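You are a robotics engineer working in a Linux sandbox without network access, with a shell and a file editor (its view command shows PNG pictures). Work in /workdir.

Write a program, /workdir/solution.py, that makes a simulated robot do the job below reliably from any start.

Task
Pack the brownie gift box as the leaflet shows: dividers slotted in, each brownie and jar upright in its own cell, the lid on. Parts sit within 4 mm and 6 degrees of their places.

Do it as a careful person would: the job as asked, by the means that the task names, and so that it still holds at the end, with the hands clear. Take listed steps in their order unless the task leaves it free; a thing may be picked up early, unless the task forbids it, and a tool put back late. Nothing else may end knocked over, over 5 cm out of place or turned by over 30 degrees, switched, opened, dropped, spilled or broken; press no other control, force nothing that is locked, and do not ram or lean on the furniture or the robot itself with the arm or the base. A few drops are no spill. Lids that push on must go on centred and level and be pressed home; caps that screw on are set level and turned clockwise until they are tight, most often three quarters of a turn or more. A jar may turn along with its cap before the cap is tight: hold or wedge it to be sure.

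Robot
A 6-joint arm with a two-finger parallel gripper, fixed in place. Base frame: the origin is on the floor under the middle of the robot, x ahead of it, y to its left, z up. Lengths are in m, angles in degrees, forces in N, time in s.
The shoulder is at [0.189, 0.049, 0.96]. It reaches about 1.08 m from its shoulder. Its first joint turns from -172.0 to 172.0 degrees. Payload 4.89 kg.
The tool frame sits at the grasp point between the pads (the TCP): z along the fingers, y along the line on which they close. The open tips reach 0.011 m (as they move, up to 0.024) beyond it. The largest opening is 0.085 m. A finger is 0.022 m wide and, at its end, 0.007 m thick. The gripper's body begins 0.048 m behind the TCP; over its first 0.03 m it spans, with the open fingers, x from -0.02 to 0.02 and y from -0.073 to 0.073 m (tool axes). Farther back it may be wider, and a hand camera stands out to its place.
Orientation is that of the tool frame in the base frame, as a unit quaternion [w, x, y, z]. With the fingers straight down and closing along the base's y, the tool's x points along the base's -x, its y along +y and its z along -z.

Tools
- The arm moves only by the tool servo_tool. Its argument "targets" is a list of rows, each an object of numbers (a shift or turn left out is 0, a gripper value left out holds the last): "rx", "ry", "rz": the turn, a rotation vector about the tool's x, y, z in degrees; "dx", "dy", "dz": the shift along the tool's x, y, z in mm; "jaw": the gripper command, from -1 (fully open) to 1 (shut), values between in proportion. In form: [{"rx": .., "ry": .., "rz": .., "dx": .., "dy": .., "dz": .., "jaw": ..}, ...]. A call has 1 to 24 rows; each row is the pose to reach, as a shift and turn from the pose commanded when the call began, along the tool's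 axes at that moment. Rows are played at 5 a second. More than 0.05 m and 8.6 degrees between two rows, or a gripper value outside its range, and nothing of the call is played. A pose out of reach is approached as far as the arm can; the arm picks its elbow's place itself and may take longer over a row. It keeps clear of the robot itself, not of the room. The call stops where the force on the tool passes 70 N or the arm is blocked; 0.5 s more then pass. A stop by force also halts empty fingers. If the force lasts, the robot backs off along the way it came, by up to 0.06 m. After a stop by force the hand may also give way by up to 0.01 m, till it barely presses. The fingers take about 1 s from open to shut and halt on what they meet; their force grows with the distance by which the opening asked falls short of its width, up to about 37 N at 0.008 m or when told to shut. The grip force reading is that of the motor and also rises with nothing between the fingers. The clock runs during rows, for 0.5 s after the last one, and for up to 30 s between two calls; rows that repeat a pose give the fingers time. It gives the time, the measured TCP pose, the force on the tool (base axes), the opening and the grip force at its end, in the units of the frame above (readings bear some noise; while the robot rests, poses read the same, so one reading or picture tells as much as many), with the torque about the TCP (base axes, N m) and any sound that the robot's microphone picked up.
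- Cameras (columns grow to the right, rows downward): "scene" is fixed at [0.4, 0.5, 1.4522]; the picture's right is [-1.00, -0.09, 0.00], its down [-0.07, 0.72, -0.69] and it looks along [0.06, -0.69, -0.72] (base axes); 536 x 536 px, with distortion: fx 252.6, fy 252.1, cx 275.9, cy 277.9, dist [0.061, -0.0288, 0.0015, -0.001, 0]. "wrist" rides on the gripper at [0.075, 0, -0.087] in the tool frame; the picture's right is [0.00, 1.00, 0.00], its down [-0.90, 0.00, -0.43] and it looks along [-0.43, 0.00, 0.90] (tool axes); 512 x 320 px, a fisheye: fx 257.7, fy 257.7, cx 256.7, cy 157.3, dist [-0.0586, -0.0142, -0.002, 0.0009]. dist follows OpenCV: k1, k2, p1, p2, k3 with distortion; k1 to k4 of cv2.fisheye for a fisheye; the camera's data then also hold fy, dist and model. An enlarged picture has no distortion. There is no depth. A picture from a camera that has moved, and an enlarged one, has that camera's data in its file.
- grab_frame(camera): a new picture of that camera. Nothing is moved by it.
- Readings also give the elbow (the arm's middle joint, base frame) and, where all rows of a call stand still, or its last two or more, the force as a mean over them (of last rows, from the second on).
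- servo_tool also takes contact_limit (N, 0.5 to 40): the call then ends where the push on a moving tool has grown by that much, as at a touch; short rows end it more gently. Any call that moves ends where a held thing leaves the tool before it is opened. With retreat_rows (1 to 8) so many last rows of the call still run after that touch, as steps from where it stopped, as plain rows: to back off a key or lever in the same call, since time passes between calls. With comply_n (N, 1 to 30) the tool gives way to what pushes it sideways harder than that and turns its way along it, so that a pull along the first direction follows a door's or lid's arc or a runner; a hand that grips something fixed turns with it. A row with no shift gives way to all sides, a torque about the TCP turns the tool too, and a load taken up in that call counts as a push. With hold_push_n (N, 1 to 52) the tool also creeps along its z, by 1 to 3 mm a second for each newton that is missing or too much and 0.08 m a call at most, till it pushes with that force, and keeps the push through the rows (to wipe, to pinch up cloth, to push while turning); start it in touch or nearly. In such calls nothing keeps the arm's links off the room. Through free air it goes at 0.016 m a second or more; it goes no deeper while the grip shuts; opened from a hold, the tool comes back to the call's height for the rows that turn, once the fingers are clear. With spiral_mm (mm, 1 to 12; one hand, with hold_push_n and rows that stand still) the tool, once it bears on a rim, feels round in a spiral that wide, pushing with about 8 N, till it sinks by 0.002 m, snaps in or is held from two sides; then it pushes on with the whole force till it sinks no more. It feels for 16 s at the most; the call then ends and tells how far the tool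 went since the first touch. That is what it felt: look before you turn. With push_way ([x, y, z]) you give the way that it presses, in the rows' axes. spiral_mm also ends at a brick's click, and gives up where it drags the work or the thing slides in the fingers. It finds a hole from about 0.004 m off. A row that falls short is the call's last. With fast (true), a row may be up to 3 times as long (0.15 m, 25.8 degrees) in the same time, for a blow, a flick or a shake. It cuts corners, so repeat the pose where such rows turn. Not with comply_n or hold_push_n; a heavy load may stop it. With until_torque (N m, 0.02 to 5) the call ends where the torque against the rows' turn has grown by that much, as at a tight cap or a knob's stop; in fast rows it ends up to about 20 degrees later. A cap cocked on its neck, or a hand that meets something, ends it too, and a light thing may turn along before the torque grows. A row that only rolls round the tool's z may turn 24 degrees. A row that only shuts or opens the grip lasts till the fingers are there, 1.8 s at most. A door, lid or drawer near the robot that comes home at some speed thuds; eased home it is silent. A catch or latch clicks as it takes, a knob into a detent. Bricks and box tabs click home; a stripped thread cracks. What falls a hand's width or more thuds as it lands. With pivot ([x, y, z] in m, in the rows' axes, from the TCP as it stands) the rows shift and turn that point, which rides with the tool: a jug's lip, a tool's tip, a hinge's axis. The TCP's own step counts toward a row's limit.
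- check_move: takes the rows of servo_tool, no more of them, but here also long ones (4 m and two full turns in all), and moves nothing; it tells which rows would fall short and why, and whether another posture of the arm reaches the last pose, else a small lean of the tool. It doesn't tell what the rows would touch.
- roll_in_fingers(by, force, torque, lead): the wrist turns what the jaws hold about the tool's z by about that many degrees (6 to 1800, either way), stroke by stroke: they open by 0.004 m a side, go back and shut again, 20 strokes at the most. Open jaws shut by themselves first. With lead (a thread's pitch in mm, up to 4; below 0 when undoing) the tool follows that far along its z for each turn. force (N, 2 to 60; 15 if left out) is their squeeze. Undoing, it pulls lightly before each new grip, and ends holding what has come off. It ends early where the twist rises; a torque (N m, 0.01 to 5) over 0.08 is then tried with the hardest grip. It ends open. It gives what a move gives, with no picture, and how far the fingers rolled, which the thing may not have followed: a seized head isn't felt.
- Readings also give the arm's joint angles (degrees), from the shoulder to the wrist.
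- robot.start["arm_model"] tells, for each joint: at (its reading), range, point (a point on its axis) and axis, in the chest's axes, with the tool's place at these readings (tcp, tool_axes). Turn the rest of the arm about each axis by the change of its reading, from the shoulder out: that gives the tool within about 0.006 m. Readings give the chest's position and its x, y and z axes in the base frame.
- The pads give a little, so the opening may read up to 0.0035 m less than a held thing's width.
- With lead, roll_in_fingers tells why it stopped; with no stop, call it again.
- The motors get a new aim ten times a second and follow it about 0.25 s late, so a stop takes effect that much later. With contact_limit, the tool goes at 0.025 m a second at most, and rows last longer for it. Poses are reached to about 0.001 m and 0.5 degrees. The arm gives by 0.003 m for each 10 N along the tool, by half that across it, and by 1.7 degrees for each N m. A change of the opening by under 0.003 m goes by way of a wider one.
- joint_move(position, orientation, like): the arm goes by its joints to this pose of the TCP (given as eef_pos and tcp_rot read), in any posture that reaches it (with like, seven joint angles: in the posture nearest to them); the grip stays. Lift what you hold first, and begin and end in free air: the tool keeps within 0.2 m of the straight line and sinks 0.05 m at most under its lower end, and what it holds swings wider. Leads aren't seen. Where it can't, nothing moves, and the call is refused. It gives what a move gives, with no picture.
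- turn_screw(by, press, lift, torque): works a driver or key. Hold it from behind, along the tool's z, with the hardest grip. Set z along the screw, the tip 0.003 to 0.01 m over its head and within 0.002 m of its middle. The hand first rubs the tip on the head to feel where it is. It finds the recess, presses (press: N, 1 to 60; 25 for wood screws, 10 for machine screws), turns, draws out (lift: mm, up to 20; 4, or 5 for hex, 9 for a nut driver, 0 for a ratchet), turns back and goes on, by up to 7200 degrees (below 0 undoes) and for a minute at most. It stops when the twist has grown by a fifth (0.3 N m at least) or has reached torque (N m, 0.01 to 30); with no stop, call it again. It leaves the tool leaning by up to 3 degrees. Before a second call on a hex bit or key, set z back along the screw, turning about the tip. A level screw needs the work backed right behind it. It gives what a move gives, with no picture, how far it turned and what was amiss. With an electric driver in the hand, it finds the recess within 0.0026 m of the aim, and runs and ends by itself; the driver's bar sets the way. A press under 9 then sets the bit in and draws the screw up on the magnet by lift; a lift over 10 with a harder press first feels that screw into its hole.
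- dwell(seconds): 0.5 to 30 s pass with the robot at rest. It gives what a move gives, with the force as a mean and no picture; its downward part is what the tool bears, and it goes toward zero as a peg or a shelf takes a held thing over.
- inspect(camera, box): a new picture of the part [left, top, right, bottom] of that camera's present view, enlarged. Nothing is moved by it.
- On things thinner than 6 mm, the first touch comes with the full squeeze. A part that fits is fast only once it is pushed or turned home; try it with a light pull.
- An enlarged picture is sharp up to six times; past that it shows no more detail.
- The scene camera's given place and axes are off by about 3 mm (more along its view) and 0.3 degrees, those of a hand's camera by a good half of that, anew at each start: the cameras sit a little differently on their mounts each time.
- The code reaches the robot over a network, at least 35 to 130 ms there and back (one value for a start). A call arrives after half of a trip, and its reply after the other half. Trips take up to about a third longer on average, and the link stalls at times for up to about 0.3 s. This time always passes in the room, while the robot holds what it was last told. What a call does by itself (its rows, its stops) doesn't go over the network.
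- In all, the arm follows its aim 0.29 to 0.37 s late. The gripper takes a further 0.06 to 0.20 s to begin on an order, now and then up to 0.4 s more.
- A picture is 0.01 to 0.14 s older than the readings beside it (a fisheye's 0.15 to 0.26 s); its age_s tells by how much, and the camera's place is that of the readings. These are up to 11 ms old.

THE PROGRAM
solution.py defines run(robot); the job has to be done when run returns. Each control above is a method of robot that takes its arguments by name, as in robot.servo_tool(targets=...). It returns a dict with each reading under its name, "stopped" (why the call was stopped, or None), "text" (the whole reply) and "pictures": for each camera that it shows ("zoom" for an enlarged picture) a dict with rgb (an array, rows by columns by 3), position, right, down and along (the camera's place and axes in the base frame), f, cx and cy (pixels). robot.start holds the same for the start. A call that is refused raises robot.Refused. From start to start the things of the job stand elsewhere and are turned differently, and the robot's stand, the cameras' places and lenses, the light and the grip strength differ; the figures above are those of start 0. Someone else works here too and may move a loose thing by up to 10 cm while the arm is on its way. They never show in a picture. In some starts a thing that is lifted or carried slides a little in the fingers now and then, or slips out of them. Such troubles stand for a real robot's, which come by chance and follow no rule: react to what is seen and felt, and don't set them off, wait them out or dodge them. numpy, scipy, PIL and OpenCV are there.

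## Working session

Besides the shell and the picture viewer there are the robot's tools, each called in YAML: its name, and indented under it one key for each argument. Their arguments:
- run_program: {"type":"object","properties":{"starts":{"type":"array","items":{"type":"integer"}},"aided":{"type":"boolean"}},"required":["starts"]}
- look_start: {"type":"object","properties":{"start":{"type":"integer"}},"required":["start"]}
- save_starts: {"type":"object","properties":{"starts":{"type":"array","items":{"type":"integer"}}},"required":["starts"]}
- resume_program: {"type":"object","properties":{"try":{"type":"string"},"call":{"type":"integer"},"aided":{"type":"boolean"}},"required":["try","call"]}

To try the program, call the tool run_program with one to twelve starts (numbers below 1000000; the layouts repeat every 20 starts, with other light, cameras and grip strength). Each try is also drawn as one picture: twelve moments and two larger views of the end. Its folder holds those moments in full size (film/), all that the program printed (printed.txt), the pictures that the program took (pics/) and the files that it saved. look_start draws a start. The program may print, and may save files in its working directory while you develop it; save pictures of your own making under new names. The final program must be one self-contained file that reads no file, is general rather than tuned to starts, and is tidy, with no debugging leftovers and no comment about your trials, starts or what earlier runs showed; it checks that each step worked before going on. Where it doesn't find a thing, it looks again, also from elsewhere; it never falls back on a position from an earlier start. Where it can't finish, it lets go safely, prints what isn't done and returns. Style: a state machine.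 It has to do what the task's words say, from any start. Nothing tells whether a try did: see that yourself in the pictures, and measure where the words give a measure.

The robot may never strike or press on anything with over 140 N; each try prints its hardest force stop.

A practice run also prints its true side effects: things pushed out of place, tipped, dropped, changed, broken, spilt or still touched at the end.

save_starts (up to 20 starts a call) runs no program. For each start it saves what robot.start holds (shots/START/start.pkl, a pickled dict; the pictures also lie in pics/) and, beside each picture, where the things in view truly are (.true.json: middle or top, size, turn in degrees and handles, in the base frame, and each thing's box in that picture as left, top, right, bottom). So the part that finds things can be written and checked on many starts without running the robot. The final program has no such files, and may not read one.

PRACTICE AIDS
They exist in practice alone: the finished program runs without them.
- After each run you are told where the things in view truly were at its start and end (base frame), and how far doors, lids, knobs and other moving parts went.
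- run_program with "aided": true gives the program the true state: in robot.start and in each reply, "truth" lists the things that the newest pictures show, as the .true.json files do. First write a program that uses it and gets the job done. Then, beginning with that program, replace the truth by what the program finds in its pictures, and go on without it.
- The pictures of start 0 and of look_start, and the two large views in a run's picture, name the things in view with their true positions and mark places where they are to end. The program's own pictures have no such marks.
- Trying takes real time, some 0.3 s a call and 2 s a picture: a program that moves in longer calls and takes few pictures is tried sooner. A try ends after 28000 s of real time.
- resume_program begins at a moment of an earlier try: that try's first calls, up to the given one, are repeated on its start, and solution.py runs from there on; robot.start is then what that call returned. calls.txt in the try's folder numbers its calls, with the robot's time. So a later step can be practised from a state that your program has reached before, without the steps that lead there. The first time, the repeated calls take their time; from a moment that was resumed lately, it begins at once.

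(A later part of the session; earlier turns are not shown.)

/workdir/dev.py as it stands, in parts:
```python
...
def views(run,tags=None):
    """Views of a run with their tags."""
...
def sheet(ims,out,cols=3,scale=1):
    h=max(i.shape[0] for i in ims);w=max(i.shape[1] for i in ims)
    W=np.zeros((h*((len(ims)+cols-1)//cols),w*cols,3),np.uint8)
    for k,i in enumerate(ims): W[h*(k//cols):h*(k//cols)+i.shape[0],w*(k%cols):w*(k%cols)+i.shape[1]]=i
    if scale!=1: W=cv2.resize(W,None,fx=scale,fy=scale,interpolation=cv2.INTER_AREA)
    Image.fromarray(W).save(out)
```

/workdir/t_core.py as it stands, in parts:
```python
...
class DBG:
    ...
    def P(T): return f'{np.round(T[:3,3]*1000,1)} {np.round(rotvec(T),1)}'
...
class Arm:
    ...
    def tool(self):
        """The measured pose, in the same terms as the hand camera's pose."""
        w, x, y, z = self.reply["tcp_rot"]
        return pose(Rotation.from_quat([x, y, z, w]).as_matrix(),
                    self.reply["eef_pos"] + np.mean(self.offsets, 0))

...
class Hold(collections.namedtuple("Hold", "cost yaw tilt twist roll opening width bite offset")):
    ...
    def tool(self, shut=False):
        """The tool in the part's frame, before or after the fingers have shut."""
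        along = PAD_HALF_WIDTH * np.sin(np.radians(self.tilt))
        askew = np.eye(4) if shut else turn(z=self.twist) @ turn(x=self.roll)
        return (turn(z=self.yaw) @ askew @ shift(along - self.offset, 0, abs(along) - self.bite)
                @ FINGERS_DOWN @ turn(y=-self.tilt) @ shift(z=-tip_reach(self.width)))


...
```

View /workdir/start0/pics/000_scene.png

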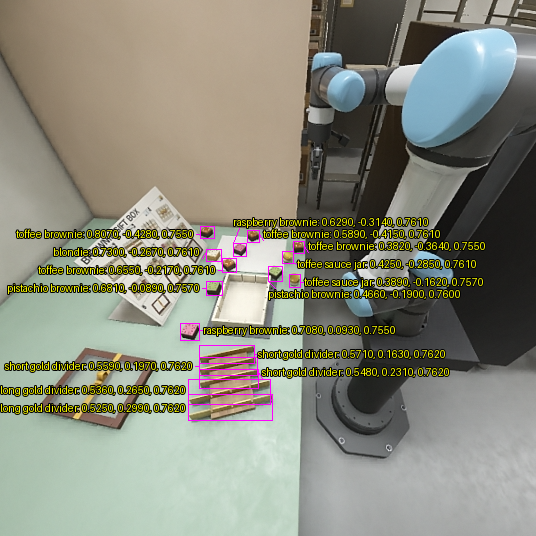

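```bash
cd /workdir; for s in 21 24 26 38; do echo == $s; grep -E "^(align|insert|level) (long|short)|held|  insert|track|SETBACK" runs/012_start$s/log.txt | awk '/^align (long|short)/{f=1} /^align (jar|toffee)/{exit} f' | cut -c1-170 | grep -v "^align\|^insert"; done
```

```text
== 21
      held 0.82 0.34 [-3.6 -0.2  0. ] [-0.   0.  -0.4]
      track 0.89 [-0.3 -0.2  0. ] [ 0.  -0.   0.1]
      insert False [ 0.3  0.1 36.1] [ 0.1 -1.1 -0.2] 35.7 [-0.3 -0.3  0. ]
SETBACK 86.5 insert long the part did not go in stopped in row 9: the force on [-25.  22.  84.]
      held 0.89 1.0 [2.6 0.  0. ] [-0.   0.  -0.1]
      track 0.88 [ 0.1 -0.4  0. ] [ 0.  -0.  -0.1]
      insert True [-0.3 -0.6  0.4] [ 0.2  0.1 -0. ] 0.4 [-1.7  1.7 11.9]
      track 0.96 [ 0.4 -0.1  0. ] [-0.  -0.  -0.2]
      held 0.88 1.0 [0.1 0.3 0. ] [-0.   0.  -0.4]
      track 0.82 [-0.6  0.2  0. ] [-0.  0. -0.]
      insert True [ 0.7  0.5 -0.1] [-0.1  0.  -0.2] -0.0 [-3.6  2.  11.4]
      track 0.95 [ 0.5  0.1 -0. ] [-0.  -0.  -0.3]
      held 0.84 0.58 [ 0.6 -0.  -0. ] [-0.   0.  -0.4]
      track 0.97 [-0.2 -0.   0. ] [ 0. -0.  0.]
      insert True [-0.1 -0.3 -0.3] [ 0.1 -0.   0.1] -0.3 [-1.3  0.1  8.3]
      track 0.98 [-0.   0.2 -0. ] [ 0.  0. -0.]
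      held 0.78 0.6 [ 0.4 -0.4  0. ] [-0.  -0.  -0.5]
      track 0.99 [ 0.4 -0.5  0. ] [ 0. -0.  0.]
      insert True [ 0.1 -0.1 -0.5] [ 0.2  0.  -0. ] -0.5 [-2.3  2.5 12.2]
      track 0.99 [-0.4  0.3  0. ] [ 0. -0.  0.]
      held 0.83 0.71 [ 0.8 -0.2  0. ] [-0.  -0.  -0.4]
      track 0.98 [-0.4 -0.1  0. ] [-0.  -0.   0.1]
      insert True [ 0.9 -0.4 -0.3] [-0.   0.1 -0.1] -0.2 [-0.9  0.1  8.2]
      track 0.99 [0.8 0.1 0. ] [ 0.  -0.  -0.1]
      held 0.76 0.0 [-0.7  0.6  2.3] [-1.3 -0.6  0.2]
      insert True [ 0.3  0.  18.4] [ 0.1  0.1 -0.3] 0.6 [ 0.7  0.1 -0.1]
      track 0.99 [-0.   0.3 -0. ] [ 0. -0. -0.]
      held 0.85 0.0 [-0.4  0.2  1. ] [ 0.2 -0.3 -0.1]
      insert True [-0.8 -0.  15.5] [ 0.  -0.3  0.1] 0.8 [-0.4  0.  -0.8]
      track 0.99 [-0.3 -0.2  0. ] [ 0. -0. -0.]
      held 1.0 0.0 [-0.3 -0.8  0.4] [ 0.4  0.1 -0.6]
      insert True [-0.6  0.7 18.9] [ 0.3  0.  -0.4] 0.5 [-0.9  0.1 -0.8]
      track 0.99 [-0.1  0.  -0. ] [0. 0. 0.]
      held 1.0 0.0 [-0.4 -1.1  0.1] [ 0.2  0.1 -0.7]
      insert True [ 0.1  0.1 18.6] [-0.  -0.1 -0.2] -0.2 [0.4 0.3 0.3]
      track 0.99 [0.2 0.2 0. ] [ 0. -0.  0.]
      held 1.0 0.0 [0.2 0.6 0.6] [-0.1  0.1 -0.4]
      insert True [ 0.1  0.5 19.3] [-0.2 -0.  -0.3] 0.1 [ 0.4 -0.2 -0.9]
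      track 0.98 [-0.2 -0.4  0. ] [-0. -0.  0.]
      track 0.99 [0.  0.4 0. ] [ 0. -0. -0.]
    t355.4 n12 [ 774.  -562.9  853.8] err[  64.1 -353.2    0.6] F[-0.1, -0.6, 0.3] T[0.0, -0.05, 0.02] w36.8 g0.0   stopped in row 1: the held thing left the tool; the co
SETBACK 355.4 carry toffee a move was cut short stopped in row 1: the held thi [  70. -421.  114.]
      held 1.0 0.0 [-0.3  0.2  1. ] [-0.   0.  -0.6]
      insert True [ 0.4  0.5 19.3] [-0.   0.1  0.1] -0.2 [-1.1 -0.2 -0.5]
      track 0.98 [ 0.6 -0.4  0. ] [-0. -0.  0.]
      held 0.93 0.0 [-0.   0.5 -0.9] [-5.4  5.4  0.3]
      insert True [ 0.4 -0.4 20.8] [-0.2 -0.1  0.1] -0.3 [-0.9 -0.6 -0.1]
      track 0.97 [-0.6 -0.  -0. ] [-0. -0.  0.]
      track 0.97 [ 0.  0. -0.] [-0. -0.  0.]
      held 0.92 0.0 [ 0.4 -0.3  0.3] [ 0.1 -0.  -0.4]
      insert True [-0.5  0.2 19. ] [-0.   0.3  0.2] 0.5 [ 0.1 -0.2 -1. ]
      track 0.98 [ 0.3  0.  -0. ] [-0. -0.  0.]
      track 0.98 [-0.4 -0.2 -0. ] [-0. -0.  0.]
      track 0.98 [ 0.2  0.2 -0. ] [-0. -0. -0.]
      held 0.96 0.0 [ 0.5 -0.1  0.7] [ 0.1  0.5 -0.3]
      insert True [ 1.1  0.4 23.3] [-0.1 -0.5 -0.3] 1.2 [ 0.   0.1 -0.3]
      track 0.98 [-0.1 -0.1 -0. ] [-0.  0.  0.]
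      held 0.84 0.0 [ 0.2 -0.8 -1.5] [-3.  -2.4  4.9]
      insert True [ 0.9  0.5 18.7] [-0.3 -0.4  0.2] -0.0 [-0.4 -0.5 -0.2]
      track 0.98 [ 0.2 -0.2 -0. ] [-0. -0.  0.]
      held 0.89 0.0 [ 0.7  2.  -0.1] [-0.7  0.1 -0.2]
      insert True [-0.6 -0.2 20.7] [ 0.4 -0.2  0.1] -0.2 [-1.  -0.6 -0.2]
      track 0.98 [-0.1  0.3 -0. ] [-0. -0.  0.]
      held 0.88 0.0 [ 0.3  0.4 -0.8] [ 0.5  0.  -0.2]
      insert True [-0.1  0.7 20.1] [ 0.6 -0.  -0.1] 0.4 [ 0.2 -0.2 -1.3]
      track 0.98 [ 0.3  0.  -0. ] [-0. -0. -0.]
      track 0.98 [-0.3 -0.3 -0. ] [-0. -0.  0.]
      track 0.98 [-0.2  0.2 -0. ] [-0. -0.  0.]
      track 0.98 [ 0.4 -0.1 -0. ] [-0. -0. -0.]
SETBACK 637.1 grasp lid the fingers did not close on the part None [310. 267.  44.]
SETBACK 653.0 locate lid the box must be [left, top, right, bottom] None [308. 258. 119.]
SETBACK 670.2 grasp lid the fingers did not close on the part None [309. 268.  46.]
SETBACK 687.3 grasp lid the fingers did not close on the part None [308. 268.  46.]
SETBACK 703.7 grasp lid the fingers did not close on the part None [308. 268.  46.]
SETBACK 714.7 locate lid the box must be [left, top, right, bottom] None [308. 257. 119.]
SETBACK 732.2 grasp lid the fingers did not close on the part None [308. 268.  45.]
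      held 0.83 0.0 [-0.3  1.8 -0.7] [ 0.2 -1.1 -0.2]
      insert False [-0.4  1.  23.6] [-0.8 -2.1  0.7] 23.2 [0.6 0.7 4.5]
SETBACK 761.7 insert lid the part did not go in stopped in row 6: the force on [-11.   1.  99.]
== 24
      held 0.85 0.0 [ 4.  -1.4 -0. ] [-0.   0.  -0.4]
      track 0.9 [0.  0.2 0. ] [ 0.  -0.   0.1]
      insert False [ 0.1  0.4 37.2] [-0.   0.4 -0.2] 37.4 [ 0.2 -1.5  1.9]
SETBACK 85.5 insert long the part did not go in stopped in row 8: the force on [-24.  30.  87.]
      held 0.94 0.97 [-4.  -0.1  0. ] [ 0.  0. -0.]
      track 0.91 [-0.  -0.1  0. ] [ 0.  -0.  -0.1]
      insert True [ 0.6  0.6 -0.4] [-0.   0.2  0.4] -0.4 [-2.9 -0.3  9.4]
      track 0.96 [ 0.9 -0.  -0. ] [ 0.  -0.   0.1]
      held 0.97 1.0 [-2.6 -1.4  0. ] [-0.  0. -0.]
      track 0.88 [-0.2  0.   0. ] [-0.  0.  0.]
      insert True [ 1.5  1.  14. ] [ 0.2 -1.4 -0. ] 13.5 [0.1 2.5 1.7]
SETBACK 123.3 insert long the part did not go in stopped in row 8: the force on [26. 22. 63.]
      held 0.99 1.0 [0.4 0.3 0. ] [-0. -0.  0.]
      track 0.85 [-0.4 -0.6 -0. ] [-0.  -0.   0.1]
      insert True [-0.3  0.6 12.7] [-0.2  0.1 -0.2] 12.7 [-0.7  0.3  2.1]
SETBACK 133.4 insert long the part did not go in stopped in row 8: the force on [26. 24. 62.]
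level long
      held 0.97 1.0 [0.2 0.2 0. ] [ 0.   0.  -0.2]
      track 0.86 [-0.6  0.9  0. ] [0. 0. 0.]
      insert False [ 0.5  0.2 36. ] [ 0.4 -0.8  0. ] 35.6 [ 1.1 -0.4  2.1]
SETBACK 153.3 insert long the part did not go in stopped in row 8: the force on [25. 25. 85.]
      held 0.98 1.0 [2.8 0.3 0. ] [ 0.   0.  -0.1]
      track 0.86 [ 0.8 -1.   0. ] [ 0.   0.  -0.2]
      insert True [-0.4  0.9 -0.7] [-0.3  0.1 -0. ] -0.7 [-2.3  1.8  9.4]
      track 0.94 [0.7 0.3 0. ] [-0.  -0.  -0.1]
      held 0.86 0.5 [-1.8  0.3 -0. ] [-0.  -0.  -0.2]
      track 0.98 [-0.3 -0.1 -0. ] [-0.  0.  0.]
      insert False [-0.2  0.6 38.2] [ 0.8  0.  -0. ] 38.2 [-1.8 -0.2  1.1]
SETBACK 187.6 insert short the part did not go in stopped in row 6: the force on [ 1.  1. 87.]
      held 0.85 0.5 [ 4.9 -0.1 -0. ] [ 0. -0.  0.]
      track 0.98 [ 0.2 -0.3 -0. ] [ 0.  0. -0.]
      insert False [ 0.  -0.1 38. ] [ 0.1  0.5 -0.1] 38.0 [ 0.6 -0.1  2.2]
SETBACK 194.4 insert short the part did not go in stopped in row 7: the force on [-3.  0. 87.]
level short
      held 0.91 0.99 [-0.2 -0.4  0. ] [-0. -0. -0.]
      track 0.98 [-0.3 -0.2 -0. ] [-0.  0.  0.]
      insert True [-0.2  0.1 -0.1] [ 0.2 -0.  -0.1] -0.1 [0.3 1.9 9.2]
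      track 1.0 [ 0.2  0.2 -0. ] [-0.   0.  -0.1]
      held 0.86 0.5 [ 2.4 -0.6 -0. ] [0.  0.  0.1]
      track 0.96 [ 0.1 -0.1  0. ] [ 0. -0. -0.]
      insert False [-0.7  0.2 36.8] [ 0.3  0.3 -0.1] 36.8 [-1.2  0.1  1.8]
SETBACK 243.8 insert short the part did not go in stopped in row 7: the force on [ -4. -50.  87.]
      held 0.88 0.73 [-1.7  0.1  0. ] [-0. -0.  0.]
      track 0.97 [-0.  -0.2  0. ] [ 0. -0. -0.]
      insert True [ 0.2 -0.3 -0.8] [ 0. -0.  0.] -0.8 [-2.   1.2 10.8]
      track 1.0 [-0.3  0.1 -0. ] [-0.   0.   0.1]
      held 0.87 0.9 [ 0.9  0.1 -0. ] [-0.  0.  0.]
      track 1.0 [ 0.  -0.3 -0. ] [-0.  0. -0.]
      insert True [ 0.7  0.2 -0.2] [-0.1 -0.   0.1] -0.2 [-3.   1.3 10.5]
      track 1.0 [0.2 0.3 0. ] [ 0. -0.  0.]
      held 0.77 0.0 [-0.4  1.6 -3.9] [-0.4 -0.4 -0.1]
      insert True [ 1.2 -0.  11.9] [-0.2 -0.4 -0.1] 1.1 [ 0.3 -0.6 -1.1]
      track 1.0 [ 0.  -0.2 -0. ] [-0.  0.  0.]
      held 0.94 0.0 [-0.3  0.3 -0.7] [-1.  -0.9  0. ]
      insert True [ 0.4  0.1 13.2] [ 0.1 -0.4  0.1] 0.7 [-0.2  0.2  0.4]
      track 0.98 [-0.1  0.1  0. ] [-0. -0. -0.]
      track 0.98 [ 0.2 -0.   0. ] [-0. -0. -0.]
SETBACK 359.4 grasp toffee the fingers did not close on the part None [   5. -211.   47.]
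      held 1.0 0.0 [0.1 1.2 0.4] [-0.1 -0.2 -0. ]
      insert True [-0.   0.1 18.9] [0.  0.2 0.1] 0.7 [0.5 0.3 0. ]
      track 1.0 [-0.5  0.1 -0. ] [-0.  0.  0.]
      held 1.0 0.0 [-1.   0.1  0.1] [ 0.1 -0.1 -0. ]
      insert True [-0.3  1.1 19.3] [0.2 0.1 0.2] 0.2 [-1.1 -0.2 -0.6]
      track 1.0 [ 0.3 -0.3  0. ] [ 0. -0. -0.]
      track 1.0 [ 0.1 -0.   0. ] [ 0. -0.  0.]
      held 1.0 0.0 [-0.9  0.3  0.2] [ 0.   0.6 -0.2]
      insert True [ 0.   1.1 19. ] [-0.1 -0.3 -0.3] 0.0 [1.  0.5 0.4]
      track 0.99 [ 0.   0.4 -0. ] [-0. -0. -0.]
      track 0.99 [ 0.2 -0.2  0. ] [ 0. -0. -0.]
      held 1.0 0.0 [-0.2 -1.1  0.2] [ 0.  -0.1 -0.5]
      insert True [-0.2  0.4 19.6] [-0.3 -0.  -0.2] -0.0 [0.4 1.1 0. ]
      track 0.99 [-0.3 -0.2 -0. ] [-0.  0.  0.]
      track 0.99 [-0.2  0.5  0. ] [-0.  0.  0.]
    t520.3 n11 [ 734.1 -135.2  854.5] err[ 24.5 -69.6   3.6] F[0.4, 1.4, 2.1] T[-0.14, -0.03, 0.02] w37.6 g0.0   stopped in row 8: the held thing left the tool; the comma
SETBACK 520.3 carry pistachio a move was cut short stopped in row 8: the held thi [ 74. -94. 115.]
      held 0.96 0.0 [-1.5 -0.4 -0.2] [-0.2  0.3 -0.3]
      insert True [-0.4  0.4 18. ] [ 0.1  0.1 -0.2] 0.3 [ 0.2  0.  -0.5]
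      track 1.0 [-0.2 -0.2 -0. ] [-0.  0. -0.]
      held 0.95 0.0 [ 0.2 -0.6  0.4] [ 8.6  0.9 -3.7]
      insert True [ 0.1 -0.4 23.9] [-0.2  0.  -0.3] 0.0 [ 0.   1.1 -0.8]
      track 1.0 [ 0.5  0.3 -0. ] [-0. -0. -0.]
      held 0.99 0.0 [0.  0.4 0.6] [-0.8  0.2 -0.1]
      insert True [ 0.3  0.3 21.5] [ 0.  -0.1 -0.4] -0.1 [ 0.   0.4 -0.9]
      track 0.98 [-0.2 -0.1 -0. ] [ 0. -0.  0.]
      track 0.98 [-0.1 -0.2  0. ] [-0. -0.  0.]
      track 0.98 [0.1 0.2 0. ] [-0. -0. -0.]
      track 0.99 [ 0.  0. -0.] [-0. -0.  0.]
      held 0.97 0.0 [-0.8 -1.5 -0.1] [ 0.5  0.3 -0.5]
      insert True [-0.3 -0.4 21.6] [ 0.1 -0.1  0.2] 0.2 [-0.1 -0.2 -0.4]
      track 1.0 [ 0.1 -0.3 -0. ] [-0. -0.  0.]
      held 0.93 0.0 [-0.2 -0.3 -0.3] [-0.   0.2  0.4]
      insert True [-0.1  0.8 21.4] [0.1 0.2 0.4] 0.4 [ 0.2 -0.6 -0.7]
      track 1.0 [-0.2  0.1  0. ] [-0. -0. -0.]
SETBACK 733.6 search blondie the part is nowhere to be seen None [-53. 280. 242.]
SETBACK 744.3 locate blondie the part is not where it was None [140.  85. 110.]
      held 0.85 0.0 [-0.3 -1.6 -0.5] [-0.1  0.   0.1]
      insert True [-0.6  0.4 21.3] [-0.2 -0.1  0.2] 0.4 [-0.5  0.2 -0.9]
      track 1.0 [-0.1 -0.1  0. ] [0. 0. 0.]
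      track 1.0 [-0.1 -0.  -0. ] [-0. -0.  0.]
      track 0.98 [0.1 0.  0. ] [ 0.  0. -0.]
SETBACK 792.9 check blondie the part is not in its place None [-13.  -1. 202.]
SETBACK 828.5 search blondie the part is nowhere to be seen None [ 146. -248.  241.]
SETBACK 862.8 search blondie the part is nowhere to be seen None [ 139. -271.  243.]
SETBACK 896.6 search blondie the part is nowhere to be seen None [ 139. -271.  242.]
SETBACK 930.7 search blondie the part is nowhere to be seen None [ 146. -290.  242.]
SETBACK 964.5 search blondie the part is nowhere to be seen None [ 146. -249.  241.]
== 26
      held 0.92 1.0 [-0.4  0.2  0. ] [ 0.   0.  -0.2]
      track 0.96 [-0.2  0.1 -0. ] [-0.  0.  0.]
      insert True [ 0.2 -0.2  1.5] [ 0.1 -0.6 -0.1] 1.3 [-2.8  2.2 11.3]
      track 0.98 [-0.1  0.4 -0. ] [-0.   0.  -0.1]
      held 0.58 0.0 [ 4.  -0.5  0. ] [ 0.   0.  -1.4]
SETBACK 112.6 align long the part is not seen in the fingers None [ 23. -24. 113.]
      held 0.97 1.0 [-1.2  1.2  0. ] [0.  0.  0.2]
      track 0.83 [ 0.2  0.2 -0. ] [ 0. -0. -0.]
      insert True [ 0.1 -0.9  0. ] [-0.2 -0.1  0.3] -0.0 [-0.6  0.6  0.4]
      track 0.97 [ 1.  -0.2 -0. ] [-0.  -0.   0.2]
    t141.2 n6 [611.1  58.8 855.6] err[-1.8  0.8 -0.9] F[1.7, 0.2, -0.7] T[0.03, -0.04, 0.02] w0.1 g32.0   stopped in row 6: the held thing left the tool; the commanded po
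SETBACK 141.2 grasp short a move was cut short stopped in row 6: the held thi [-48. 249. 115.]
      held 0.89 0.9 [0.6 0.5 0. ] [ 0.  -0.  -0.2]
      track 0.99 [-0.4  0.3 -0. ] [-0. -0. -0.]
      insert True [ 1.2  0.4 -0. ] [ 0.1 -0.  -0.2] -0.0 [-2.4  1.  10. ]
      track 1.0 [0.3 0.2 0. ] [-0.  -0.  -0.1]
      held 0.84 0.83 [-0.  -0.9 -0. ] [-0.   0.   0.4]
      track 0.98 [-0.1 -0.2 -0. ] [-0.  0. -0.]
      insert True [ 1.1 -0.5 -0.1] [-0.  -0.1 -0. ] -0.1 [-1.4 -0.7  8.8]
      track 1.0 [ 0.2 -0.4 -0. ] [-0.  0. -0.]
SETBACK 226.8 search short the part is nowhere to be seen None [-51. 280. 240.]
SETBACK 255.1 search short the part is nowhere to be seen None [-51. 281. 241.]
SETBACK 286.3 search short the part is nowhere to be seen None [-44. 261. 243.]
SETBACK 317.6 search short the part is nowhere to be seen None [-45. 304. 241.]
SETBACK 346.7 search short the part is nowhere to be seen None [-52. 278. 241.]
SETBACK 375.1 search short the part is nowhere to be seen None [-51. 280. 238.]
SETBACK 408.4 search short the part is nowhere to be seen None [-43. 259. 240.]
SETBACK 439.9 search short the part is nowhere to be seen None [-46. 301. 241.]
== 38
      held 0.94 1.0 [ 1.2 -0.4  0. ] [-0.  -0.  -0.6]
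      track 0.99 [-0.3 -0.  -0. ] [-0.  0. -0.]
      insert True [-0.4  0.5 -0.7] [ 0.1 -0.2 -0.2] -0.6 [-1.2 -0.1  9.9]
      track 0.96 [ 0.2 -0.4  0. ] [-0.   0.  -0.1]
      held 0.93 1.0 [ 2.2 -0.9  0. ] [-0.  -0.  -0.5]
      track 0.92 [-0.1  0.5 -0. ] [-0. -0. -0.]
      insert True [0.1 0.2 0.2] [ 0.1 -0.  -0.1] 0.2 [0.5 0.5 1. ]
      track 0.97 [ 0.1 -1.  -0. ] [ 0.  -0.   0.1]
      held 0.95 1.0 [ 0.5 -0.6  0. ] [ 0.   0.  -0.4]
      track 0.99 [-0.1  0.1 -0. ] [-0.  0. -0.]
      insert True [ 0.4 -0.5 -0.2] [-0.2  0.2  0.1] -0.2 [0.1 0.1 1.4]
      track 0.99 [ 0.  -0.2 -0. ] [-0.  0. -0.]
      held 0.85 0.5 [2.5 0.2 0. ] [-0.   0.  -0.3]
      track 0.97 [ 0.5  0.  -0. ] [-0. -0.  0.]
      insert False [ 0.3 -0.2 35.5] [ 0.1 -0.1 -0. ] 35.5 [ 0.3 -0.1 -0.7]
SETBACK 168.7 insert short the part did not go in stopped in row 7: the force on [ -2. -50.  85.]
      held 0.89 0.72 [-2.   0.2  0. ] [ 0.  0. -0.]
      track 0.97 [-0.8  0.3 -0. ] [-0. -0. -0.]
      insert True [-0.3 -0.1 -0.3] [ 0.2  0.  -0. ] -0.3 [-2.5  0.8 10.7]
      track 0.99 [-0.3 -0.5 -0. ] [-0.  0. -0.]
      held 0.8 0.5 [2.1 0.1 0. ] [ 0.   0.  -0.3]
      track 0.99 [-0.5 -0.1 -0. ] [0. 0. 0.]
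      insert False [-0.3  0.1 36.3] [-0.   0.2  0. ] 36.3 [0.2 1.1 0.1]
SETBACK 204.0 insert short the part did not go in stopped in row 7: the force on [ 1. 50. 85.]
      held 0.83 0.5 [-0.4  0.3 -0. ] [ 0.  0. -0.]
      track 0.99 [ 0.4  0.2 -0. ] [-0.   0.  -0.1]
      insert True [-0.3 -0.1  0.6] [-0.1  0.1  0.1] 0.6 [-0.8 -0.1 10.5]
      track 0.99 [ 0.9  0.2 -0. ] [-0.  0. -0.]
      held 0.82 0.0 [-0.3  0.3  0.2] [-1.2 -1.8  0.2]
      insert True [-0.3  0.2 16. ] [0.  0.1 0.2] 0.8 [-0.5  1.1 -1.2]
      track 0.99 [-0.1  0.2 -0. ] [-0.  0.  0.]
      track 0.99 [ 0.2 -0.3 -0. ] [-0.  0. -0.]
SETBACK 281.6 search jar the part is nowhere to be seen None [-52. 280. 239.]
SETBACK 309.1 search jar the part is nowhere to be seen None [-52. 281. 239.]
      held 0.9 0.0 [-0.2 -0.1  0.2] [-0.   0.4 -0.1]
      insert True [ 0.6 -0.6 14.3] [-0.5 -0.1 -0.4] 0.0 [ 0.1 -0.6 -0.2]
      track 0.99 [ 0.   0.1 -0. ] [0. 0. 0.]
      held 1.0 0.0 [-0.2 -0.7  0.9] [-0.  -0.3 -0.6]
      insert True [-0.1 -0.3 20. ] [-0.3 -0.  -0.1] 0.5 [ 1.2  0.2 -0.6]
      track 0.99 [-0.3  0.1 -0. ] [-0.  0. -0.]
      held 0.87 0.0 [0.1 0.6 1.9] [-0.5  3.4 -0.6]
      insert True [ 0.1 -0.2 19.8] [-0.5 -0.2 -0.3] -0.2 [ 0.1  0.1 -0.2]
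      track 1.0 [ 0.3 -0.1 -0. ] [-0.  0.  0.]
      held 0.99 0.0 [0.4 0.8 1. ] [ 0.2  0.4 -0.8]
      insert True [-0.2 -0.2 18.2] [-0.   0.2 -0.3] -0.9 [-0.4  0.6 -0.5]
      track 0.98 [0.1 0.  0. ] [-0.  0. -0.]
      track 0.99 [-0.1  0.1 -0. ] [-0.  0.  0.]
      held 0.87 0.0 [ 0.1 -2.5 -0.2] [-2.3 -0.8 -0.1]
      insert True [-0.4 -0.1 15.8] [-0.4 -0.1 -0.4] -0.0 [ 0.2  0.1 -0.8]
      track 0.98 [ 0.1 -0.1  0. ] [-0. -0. -0.]
      track 0.98 [ 0.3 -0.3 -0. ] [ 0. -0.  0.]
      held 0.99 0.0 [ 0.4  0.1 -0.6] [-0.  -0.6 -0.1]
      insert True [ 0.2 -0.9 17.1] [-0.1 -0.3  0.1] -0.1 [ 0.   0.  -1.1]
      track 1.0 [-0.1 -0.1  0. ] [-0.  0. -0.]
      held 0.91 0.0 [ 0.3 -0.4 -0.4] [ 0.2 -0.2 -0.3]
      insert True [ 0.  -0.8 18.4] [-0.1  0.4  0.4] 0.4 [ 0.4 -1.  -1.3]
      track 1.0 [ 0.   0.3 -0. ] [-0. -0.  0.]
      track 1.0 [-0.1  0.1 -0. ] [-0. -0. -0.]
      held 0.94 0.0 [ 0.2 -0.3 -0.4] [ 0.1 -0.1 -0.1]
      insert True [ 0.4  0.3 21.1] [ 0.  -0.2 -0.1] -0.2 [-0.3 -0.7  0. ]
      track 0.98 [ 0.1 -0.1  0. ] [-0. -0.  0.]
      held 0.99 0.0 [-0.2 -0.   0.6] [-0.2 -0.2 -0. ]
      insert True [-0.3 -0.7 21.4] [ 0.1 -0.  -0. ] -0.0 [ 0.2  1.1 -1.4]
      track 0.99 [-0.  -0.1  0. ] [-0. -0. -0.]
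      track 0.99 [ 0.1 -0.2 -0. ] [ 0.  -0.   0.1]
      track 0.99 [ 0.1  0.1 -0. ] [ 0. -0. -0.]
      held 0.96 0.0 [0.1 1.  0.1] [ 0.5 -0.7 -0.1]
      insert True [-0.3  0.1 21.8] [ 0.2 -0.1 -0. ] 0.6 [-0.7  0.   0.5]
      track 0.99 [-0.2  0.3  0. ] [-0. -0. -0.]
      held 0.96 0.0 [-0.6 -0.3  0.1] [-0.4  0.  -0.2]
      insert True [-0.2 -0.  21.2] [ 0.4  0.2 -0.1] 0.1 [-0.3  0.6 -1.1]
      track 1.0 [ 0.1 -0.2 -0. ] [0. 0. 0.]
SETBACK 676.0 carry lid there is no clear way to move None [285. 335. 118.]
SETBACK 677.7 carry lid there is no clear way to move None [285. 335. 118.]
SETBACK 679.4 carry lid there is no clear way to move None [285. 335. 118.]
SETBACK 681.1 carry lid there is no clear way to move None [285. 335. 118.]
SETBACK 682.8 carry lid there is no clear way to move None [285. 335. 118.]
SETBACK 704.9 carry lid there is no clear way to move None [286. 336. 118.]
SETBACK 706.7 carry lid there is no clear way to move None [286. 336. 118.]
SETBACK 708.4 carry lid there is no clear way to move None [286. 336. 118.]
```

```bash
cd /workdir; cat > t_d.py <<'E'
import sys; from dev import *; import t_core as C
ims=[]
for s in (21,24):
    vs=[v for v in views(f'runs/012_start{s}',('align',))][:3]
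    ims+= [v.rgb for v in vs]
    print([ (v.n,v.rgb.shape,round(v.focal[0])) for v in vs])
sheet(ims,'v/a.png',3,0.7)
E
python t_d.py
```

```text
[(14, (512, 512, 3), 356), (15, (512, 512, 3), 356), (18, (512, 512, 3), 356)]
[(14, (512, 512, 3), 357), (15, (512, 512, 3), 375), (18, (512, 512, 3), 356)]
```

View /workdir/v/a.png

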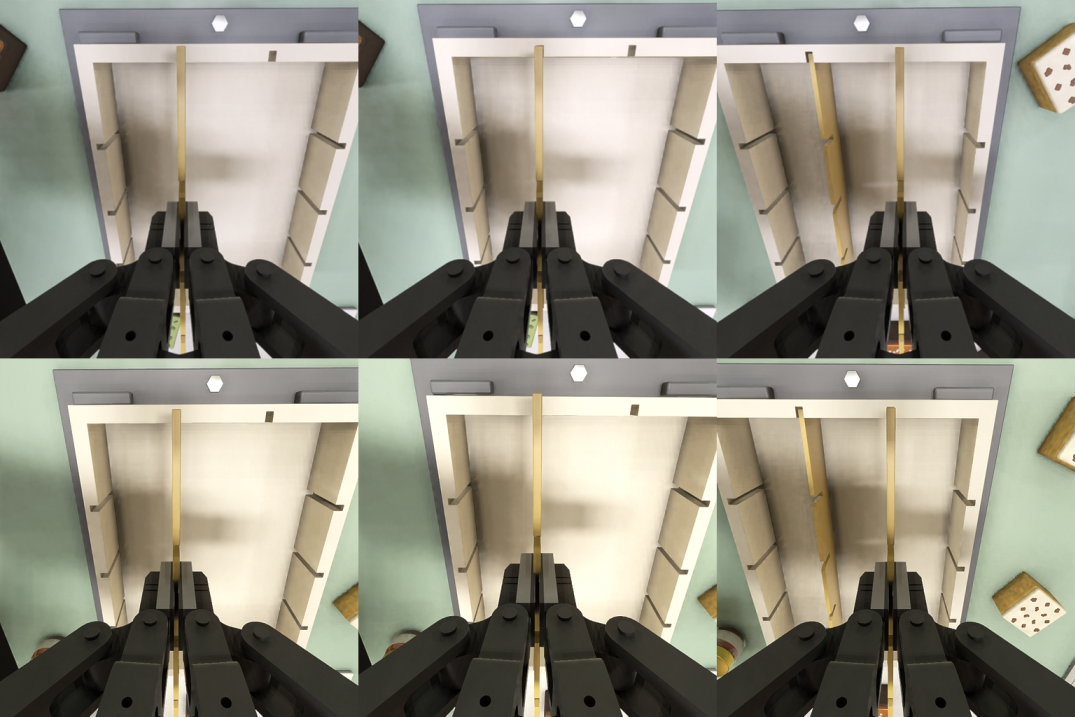

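```bash
cd /workdir; cat > t_d.py <<'E'
import sys; from dev import *; import t_core as C
ims=[]
vs=[v for v in views(f'runs/012_start24',('align',))][:6]
for v in vs:
    im=v.rgb[20:512,200:300]
    ims.append(cv2.resize(im,None,fx=2,fy=2,interpolation=cv2.INTER_CUBIC))
    print(v.n,round(v.focal[0]))
sheet(ims,'v/a.png',6,1)
E
python t_d.py; grep -n -A12 "^grasp long" runs/012_start24/log.txt | sed -n 14,32p | cut -c1-200
```

```text
14 357
15 375
18 356
19 356
20 356
21 357
--
97:grasp long
98-      plan long 4.2 (0.0, 0.0, 0.0, 0.0, 0.0, 0.016, 0.003, 0.018, 0.025)
99-    t107.0 n3 [628.7 281.1 809.7] err[-0.6  0.5 -0.8] F[0.67, 0.0, -0.27] T[0.0, 0.01, 0.01] w15.6 g0.0    
100-    t109.1 n3 [628.3 279.6 785.6] err[-1.  -1.   0.1] F[0.1, -0.08, 0.17] T[-0.03, 0.0, -0.04] w15.6 g0.1 {'contact_limit': 6}   
101-    t111.1 n3 [628.3 279.6 785.6] err[-0.7 -0.7  0.1] F[-0.24, 0.01, 0.01] T[-0.01, 0.02, 0.0] w2.9 g37.9    
102-    t113.0 n6 [629.7 279.2 854.8] err[ 0.7 -1.1 -0.7] F[0.0, -0.4, -0.3] T[-0.03, -0.03, -0.01] w2.9 g38.9    
103-carry long
104-    t116.5 n14 [685.7 -15.1 854.5] err[ 1.8 -0.8  3. ] F[0.09, -0.05, -0.12] T[-0.01, 0.01, 0.01] w2.9 g38.4    
105-align long
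106-    view 18 align
107-      held 0.97 1.0 [-2.6 -1.4  0. ] [-0.  0. -0.]
108-      track 0.88 [-0.2  0.   0. ] [-0.  0.  0.]
109-insert long
```

View /workdir/v/a.png

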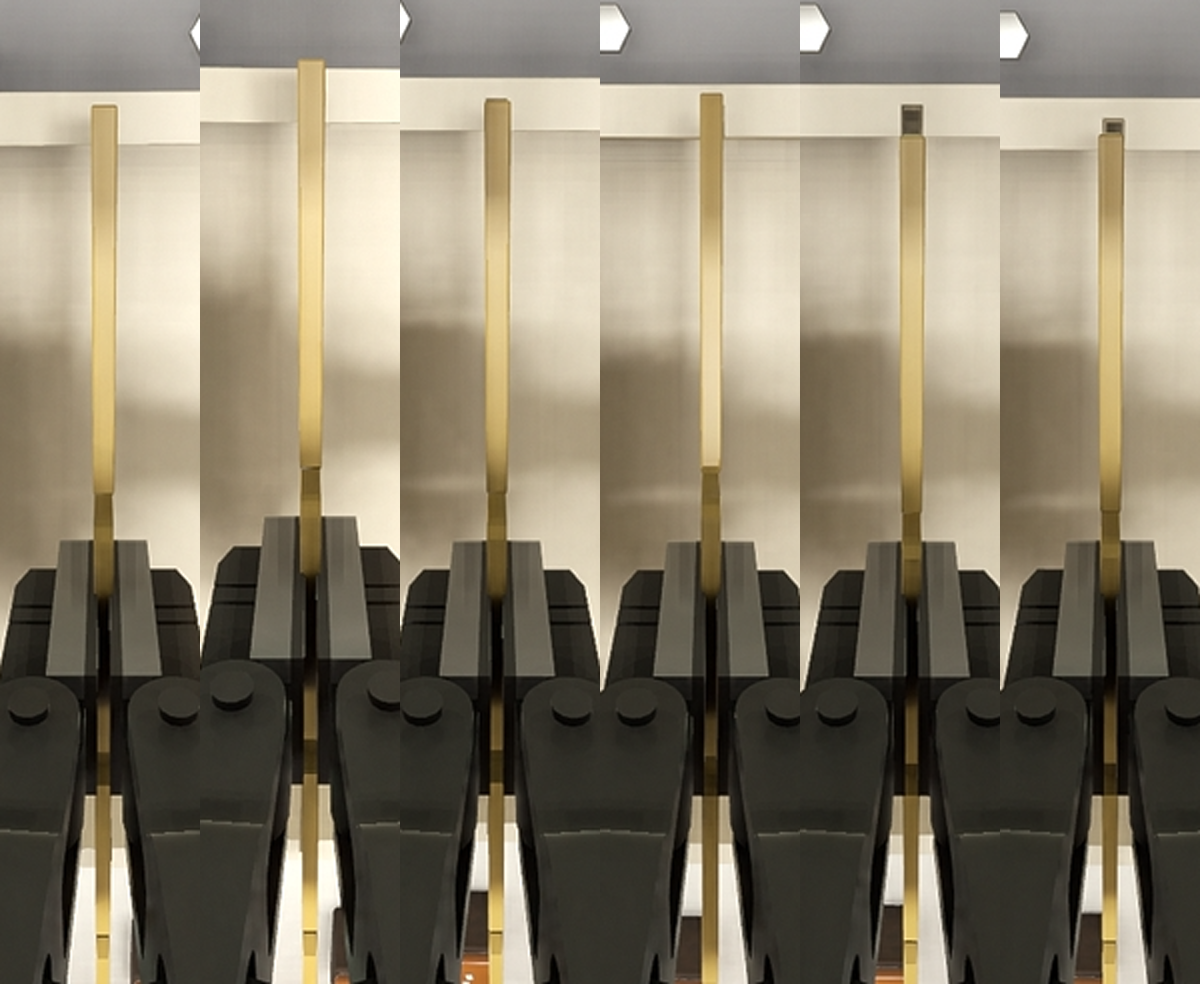

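```bash
cd /workdir; awk '/^locate lid/{f=1} f' runs/012_start21/log.txt | cut -c1-190 | head -24; echo ...; tail -28 runs/012_start21/log.txt | cut -c1-190; echo; awk '/^locate lid/{f=1} f' runs/012_start38/log.txt | cut -c1-190 | head -18
```

```text
locate lid
      plan lid 25.6 (4.5, 90.0, -15.0, 0.0, 0.0, 0.072, 0.056, -0.004, 0.0)
    t624.4 n24 [857.2 -12.4 896.7] err[ 0.1  0.1 -1.5] F[-0.8, -0.3, 0.8] T[0.01, 0.0, -0.01] w72.0 g0.1    
    t630.0 n24 [1022.7  118.8  853.7] err[-0.5 -0.8 -1. ] F[-0.1, -0.5, -0.6] T[-0.02, 0.01, 0.01] w72.0 g0.1    
    t631.3 n3 [1025.3  120.   853.3] err[ 0.  -1.3 -0.8] F[-0.39, -0.2, 0.08] T[-0.05, 0.03, 0.01] w72.0 g0.0    
    view 74 locate
      remeasure lid 0.61 0.0 [0.3 0.1 0.7] [ 0.5 -0.6  0.1] z 0.0006 lean 1.1
grasp lid
      plan lid 25.8 (5.0, 90.0, -20.0, 0.0, 0.0, 0.072, 0.056, -0.004, 0.0)
    t633.1 n3 [1024.7  120.4  808.2] err[ 0.  -1.1 -2. ] F[0.59, 0.01, -0.2] T[0.0, -0.02, -0.02] w72.0 g0.1    
    t635.2 n3 [1025.6  121.4  784.1] err[ 0.9 -0.1 -1.1] F[0.03, 0.06, -0.13] T[0.03, 0.01, -0.01] w72.0 g0.0 {'contact_limit': 6}   
    t637.1 n3 [1025.6  121.4  784.4] err[ 0.7 -0.1 -0.5] F[0.0, 0.02, -0.03] T[-0.05, 0.2, 0.05] w50.3 g39.3    

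SETBACK 637.1 grasp lid the fingers did not close on the part None [310. 267.  44.]
recover lid
    t638.8 n3 [1025.6  121.5  784.5] err[ 0.7  0.  -0.4] F[-0.1, -0.02, -0.07] T[-0.01, 0.0, 0.01] w72.1 g0.1    
    t641.1 n8 [1025.6  121.1  856.1] err[ 0.7 -0.4  0. ] F[-0.08, 0.25, 0.13] T[0.05, 0.02, 0.01] w72.1 g0.0    
search lid
    t646.7 n24 [974.2 121.4 936.9] err[-0.2 -0.3  0.9] F[-0.4, 0.0, 0.2] T[0.03, -0.01, 0.0] w84.7 g0.0    
    t648.0 n3 [974.3 121.5 938.3] err[ 0.6 -0.2  1.2] F[-0.11, -0.03, 0.15] T[0.0, -0.02, 0.01] w84.7 g0.1    
    view 75 search
      remeasure lid 0.86 0.11 [-0.5  2.1  1.4] [-0.2  0.9 -0.3] z 0.0021 lean 0.3
locate lid
      plan lid 16.0 (4.5, 0.0, 45.0, 0.0, 0.0, 0.033, 0.017, -0.004, 0.0)
...
    view 86 locate
      remeasure lid 0.88 0.0 [-0.5 -1.  -1.2] [-0.1  1.5  0.1] z 0.0013 lean 1.4
grasp lid
      plan lid 8.3 (5.0, 180.0, -50.0, 0.0, 0.0, 0.033, 0.017, -0.004, 0.0)
    t746.8 n6 [1023.4  113.5  811.9] err[-1.1  0.9 -0.8] F[0.08, -0.02, -0.1] T[0.01, 0.01, -0.01] w33.6 g0.1    
    t749.0 n3 [1023.2  113.3  786.1] err[-1.3  0.7 -1.6] F[-0.01, -0.2, -0.3] T[0.02, 0.03, -0.02] w33.6 g0.1 {'contact_limit': 6}   
    t750.9 n3 [1023.2  113.3  786.3] err[-1.3  0.6 -1.3] F[-0.09, -0.04, 0.17] T[0.08, 0.03, -0.04] w17.9 g39.5    
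    t752.6 n5 [1023.6  112.7  856.6] err[-0.9  0.  -1. ] F[-0.6, -1.0, -1.6] T[-0.01, 0.02, 0.01] w17.9 g39.5    
carry lid
    t758.1 n22 [ 700.  -137.5  855.7] err[-1.2  1.6 -0.1] F[-0.33, 0.6, -0.03] T[0.01, -0.02, -0.01] w17.9 g40.1    
align lid
    view 87 align
      held 0.83 0.0 [-0.3  1.8 -0.7] [ 0.2 -1.1 -0.2]
insert lid
    t759.9 n4 [ 701.1 -139.1  840.3] err[-0.7  1.6  4.4] F[-2.68, 4.37, 10.18] T[-0.22, -0.64, 0.13] w17.9 g39.6    
    t761.7 n10 [ 700.4 -139.4  839.1] err[-1.4  1.3 13.2] F[0.6, 0.7, 4.5] T[-0.29, 0.12, 0.01] w17.9 g40.1 {'contact_limit': 5}  stopped in row 6: the force on the tool changed by as much a
      insert False [-0.4  1.  23.6] [-0.8 -2.1  0.7] 23.2 [0.6 0.7 4.5]

SETBACK 761.7 insert lid the part did not go in stopped in row 6: the force on [-11.   1.  99.]
give_up lid
    t763.0 n3 [ 701.  -138.5  854.7] err[ 0.6  0.9 -1.4] F[-0.22, 0.15, -0.13] T[0.0, -0.02, -0.02] w17.9 g40.2    
    t768.8 n22 [1025.9  112.9  855.5] err[ 1.  -0.6 -1.8] F[-0.11, 0.36, -0.1] T[-0.01, 0.02, 0.01] w17.9 g39.9    
    t770.1 n3 [1027.   111.9  812.2] err[ 2.1 -1.6 -0.1] F[0.29, -0.13, -0.5] T[0.0, 0.0, 0.04] w17.9 g40.0    
    t772.7 n11 [1024.7  113.3  786.9] err[-0.2 -0.2  2.6] F[-0.8, -0.7, 1.7] T[-0.05, 0.02, -0.02] w17.9 g39.2 {'contact_limit': 4}  stopped in row 10: the force on the tool changed by as mu
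    t774.4 n3 [1024.7  113.4  786.9] err[0.  0.1 0. ] F[0.03, 0.0, 0.12] T[0.0, 0.01, 0.01] w32.8 g0.1    
    t776.8 n8 [1025.3  113.3  856.2] err[0.6 0.  0.1] F[0.24, -0.25, -0.19] T[0.03, 0.0, 0.02] w32.8 g0.0    
    t778.1 n3 [1025.3  113.3  856.2] err[0.3 0.  0.1] F[-0.15, -0.08, -0.04] T[0.0, 0.0, 0.08] w32.8 g0.1    
    t779.4 n3 [1025.3  113.3  856.1] err[ 0.3  0.  -0. ] F[-0.1, -0.35, 0.17] T[0.0, -0.02, 0.03] w32.8 g0.0    

locate lid
      plan lid 24.5 (1.0, 0.0, 10.0, 0.0, 0.0, 0.033, 0.017, -0.004, 0.0)
    t667.1 n14 [949.2 292.3 858.2] err[-0.5  1.  -0.5] F[0.37, 0.47, -0.03] T[-0.01, 0.02, -0.02] w33.4 g0.0    
    view 86 locate
      remeasure lid 0.93 0.0 [ 0.3  0.6 -0.6] [0.1 0.1 0.1] z 0.0001 lean 0.2
grasp lid
      plan lid 23.9 (1.0, 0.0, 10.0, 0.0, 0.0, 0.033, 0.017, -0.004, 0.0)
    t670.1 n6 [949.4 292.  812.3] err[-0.5  0.  -0.8] F[-0.03, 0.07, 0.23] T[0.01, -0.02, 0.0] w33.4 g0.0    
    t672.2 n3 [949.5 292.  788.2] err[-0.4  0.   0.1] F[0.42, 0.24, -0.12] T[0.0, 0.0, 0.0] w33.4 g0.1 {'contact_limit': 6}   
    t674.1 n3 [949.4 292.1 788.4] err[-0.4  0.1  0.3] F[0.07, -0.21, 0.19] T[-0.02, -0.09, -0.01] w18.0 g38.5    
    t676.0 n6 [949.2 291.5 857.3] err[-0.6 -0.5 -0.8] F[0.2, 0.6, -1.1] T[0.01, 0.0, 0.03] w18.0 g39.6    
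carry lid

SETBACK 676.0 carry lid there is no clear way to move None [285. 335. 118.]
recover lid
lift_out lid
    t677.7 n3 [949.2 291.5 857.1] err[-0.6 -0.5 -1. ] F[0.05, -0.11, -0.54] T[-0.01, -0.01, 0.02] w18.0 g38.6    
carry lid
```

```bash
cd /workdir; cat > t_d.py <<'E'
import sys; from dev import *; import t_core as C
vs=views(f'runs/012_start21')
ims=[v.rgb for v in vs if v.tag=='survey'][4:5]+[v.rgb for v in vs if v.tag in('locate',)][-2:]+[vs[-1].rgb]
vs=views(f'runs/012_start38')
ims+=[v.rgb for v in vs if v.tag=='survey'][4:5]+[v.rgb for v in vs if v.tag in('locate',)][-1:]
sheet(ims,'v/a.png',3,.7)
E
python t_d.py
```

```text
(no output)
```

View /workdir/v/a.png

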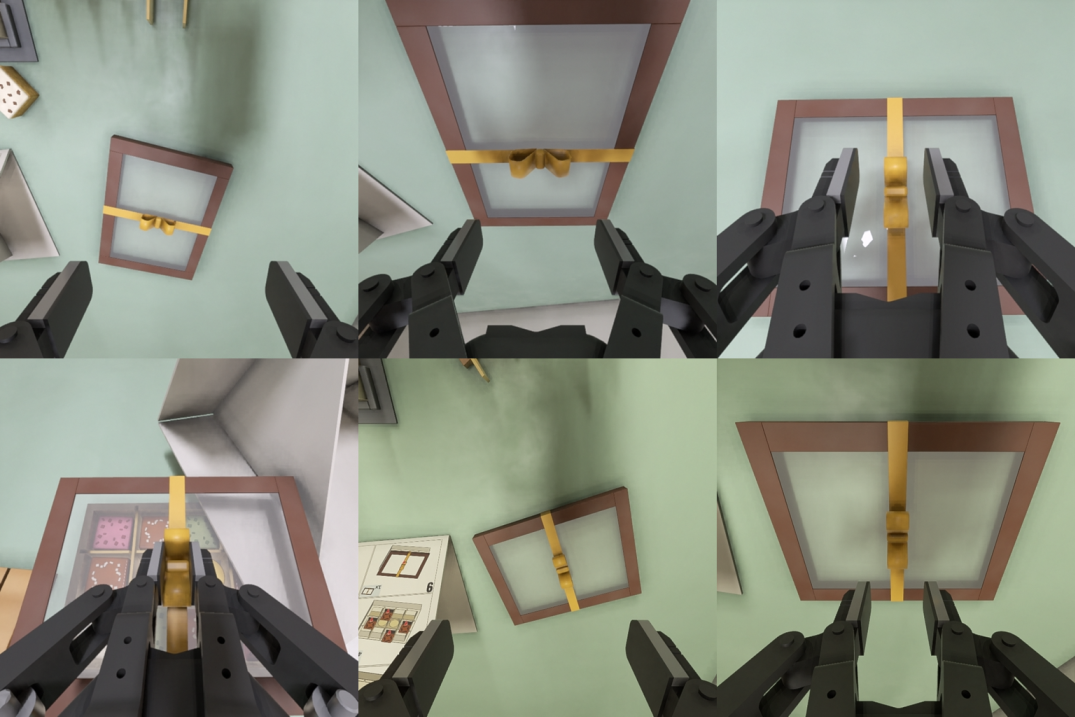

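```bash
cd /workdir; cat > t_d.py <<'E'
import sys; from dev import *; import t_core as C
vs=views(f'runs/012_start21')
v=vs[-1]; print(C.DBG.P(v.tool), v.tool[:3,:3].round(2))
sheet([cv2.resize(v.rgb,None,fx=1.4,fy=1.4),cv2.resize([v for v in vs if v.tag=='check'][-1].rgb,None,fx=1.4,fy=1.4)],'v/a.png',2,1)
E
python t_d.py; ls runs/012_start21/film
```

```text
[ 699.9 -137.4  855.8] [163.2  -1.7  75.5] [[ 0.65 -0.02  0.76]
 [-0.02 -1.   -0.01]
 [ 0.76 -0.01 -0.65]]
00_0s.png
01_26s.png
02_83s.png
03_106s.png
04_136s.png
05_193s.png
06_240s.png
07_335s.png
08_416s.png
09_519s.png
10_715s.png
11_779s.png
```

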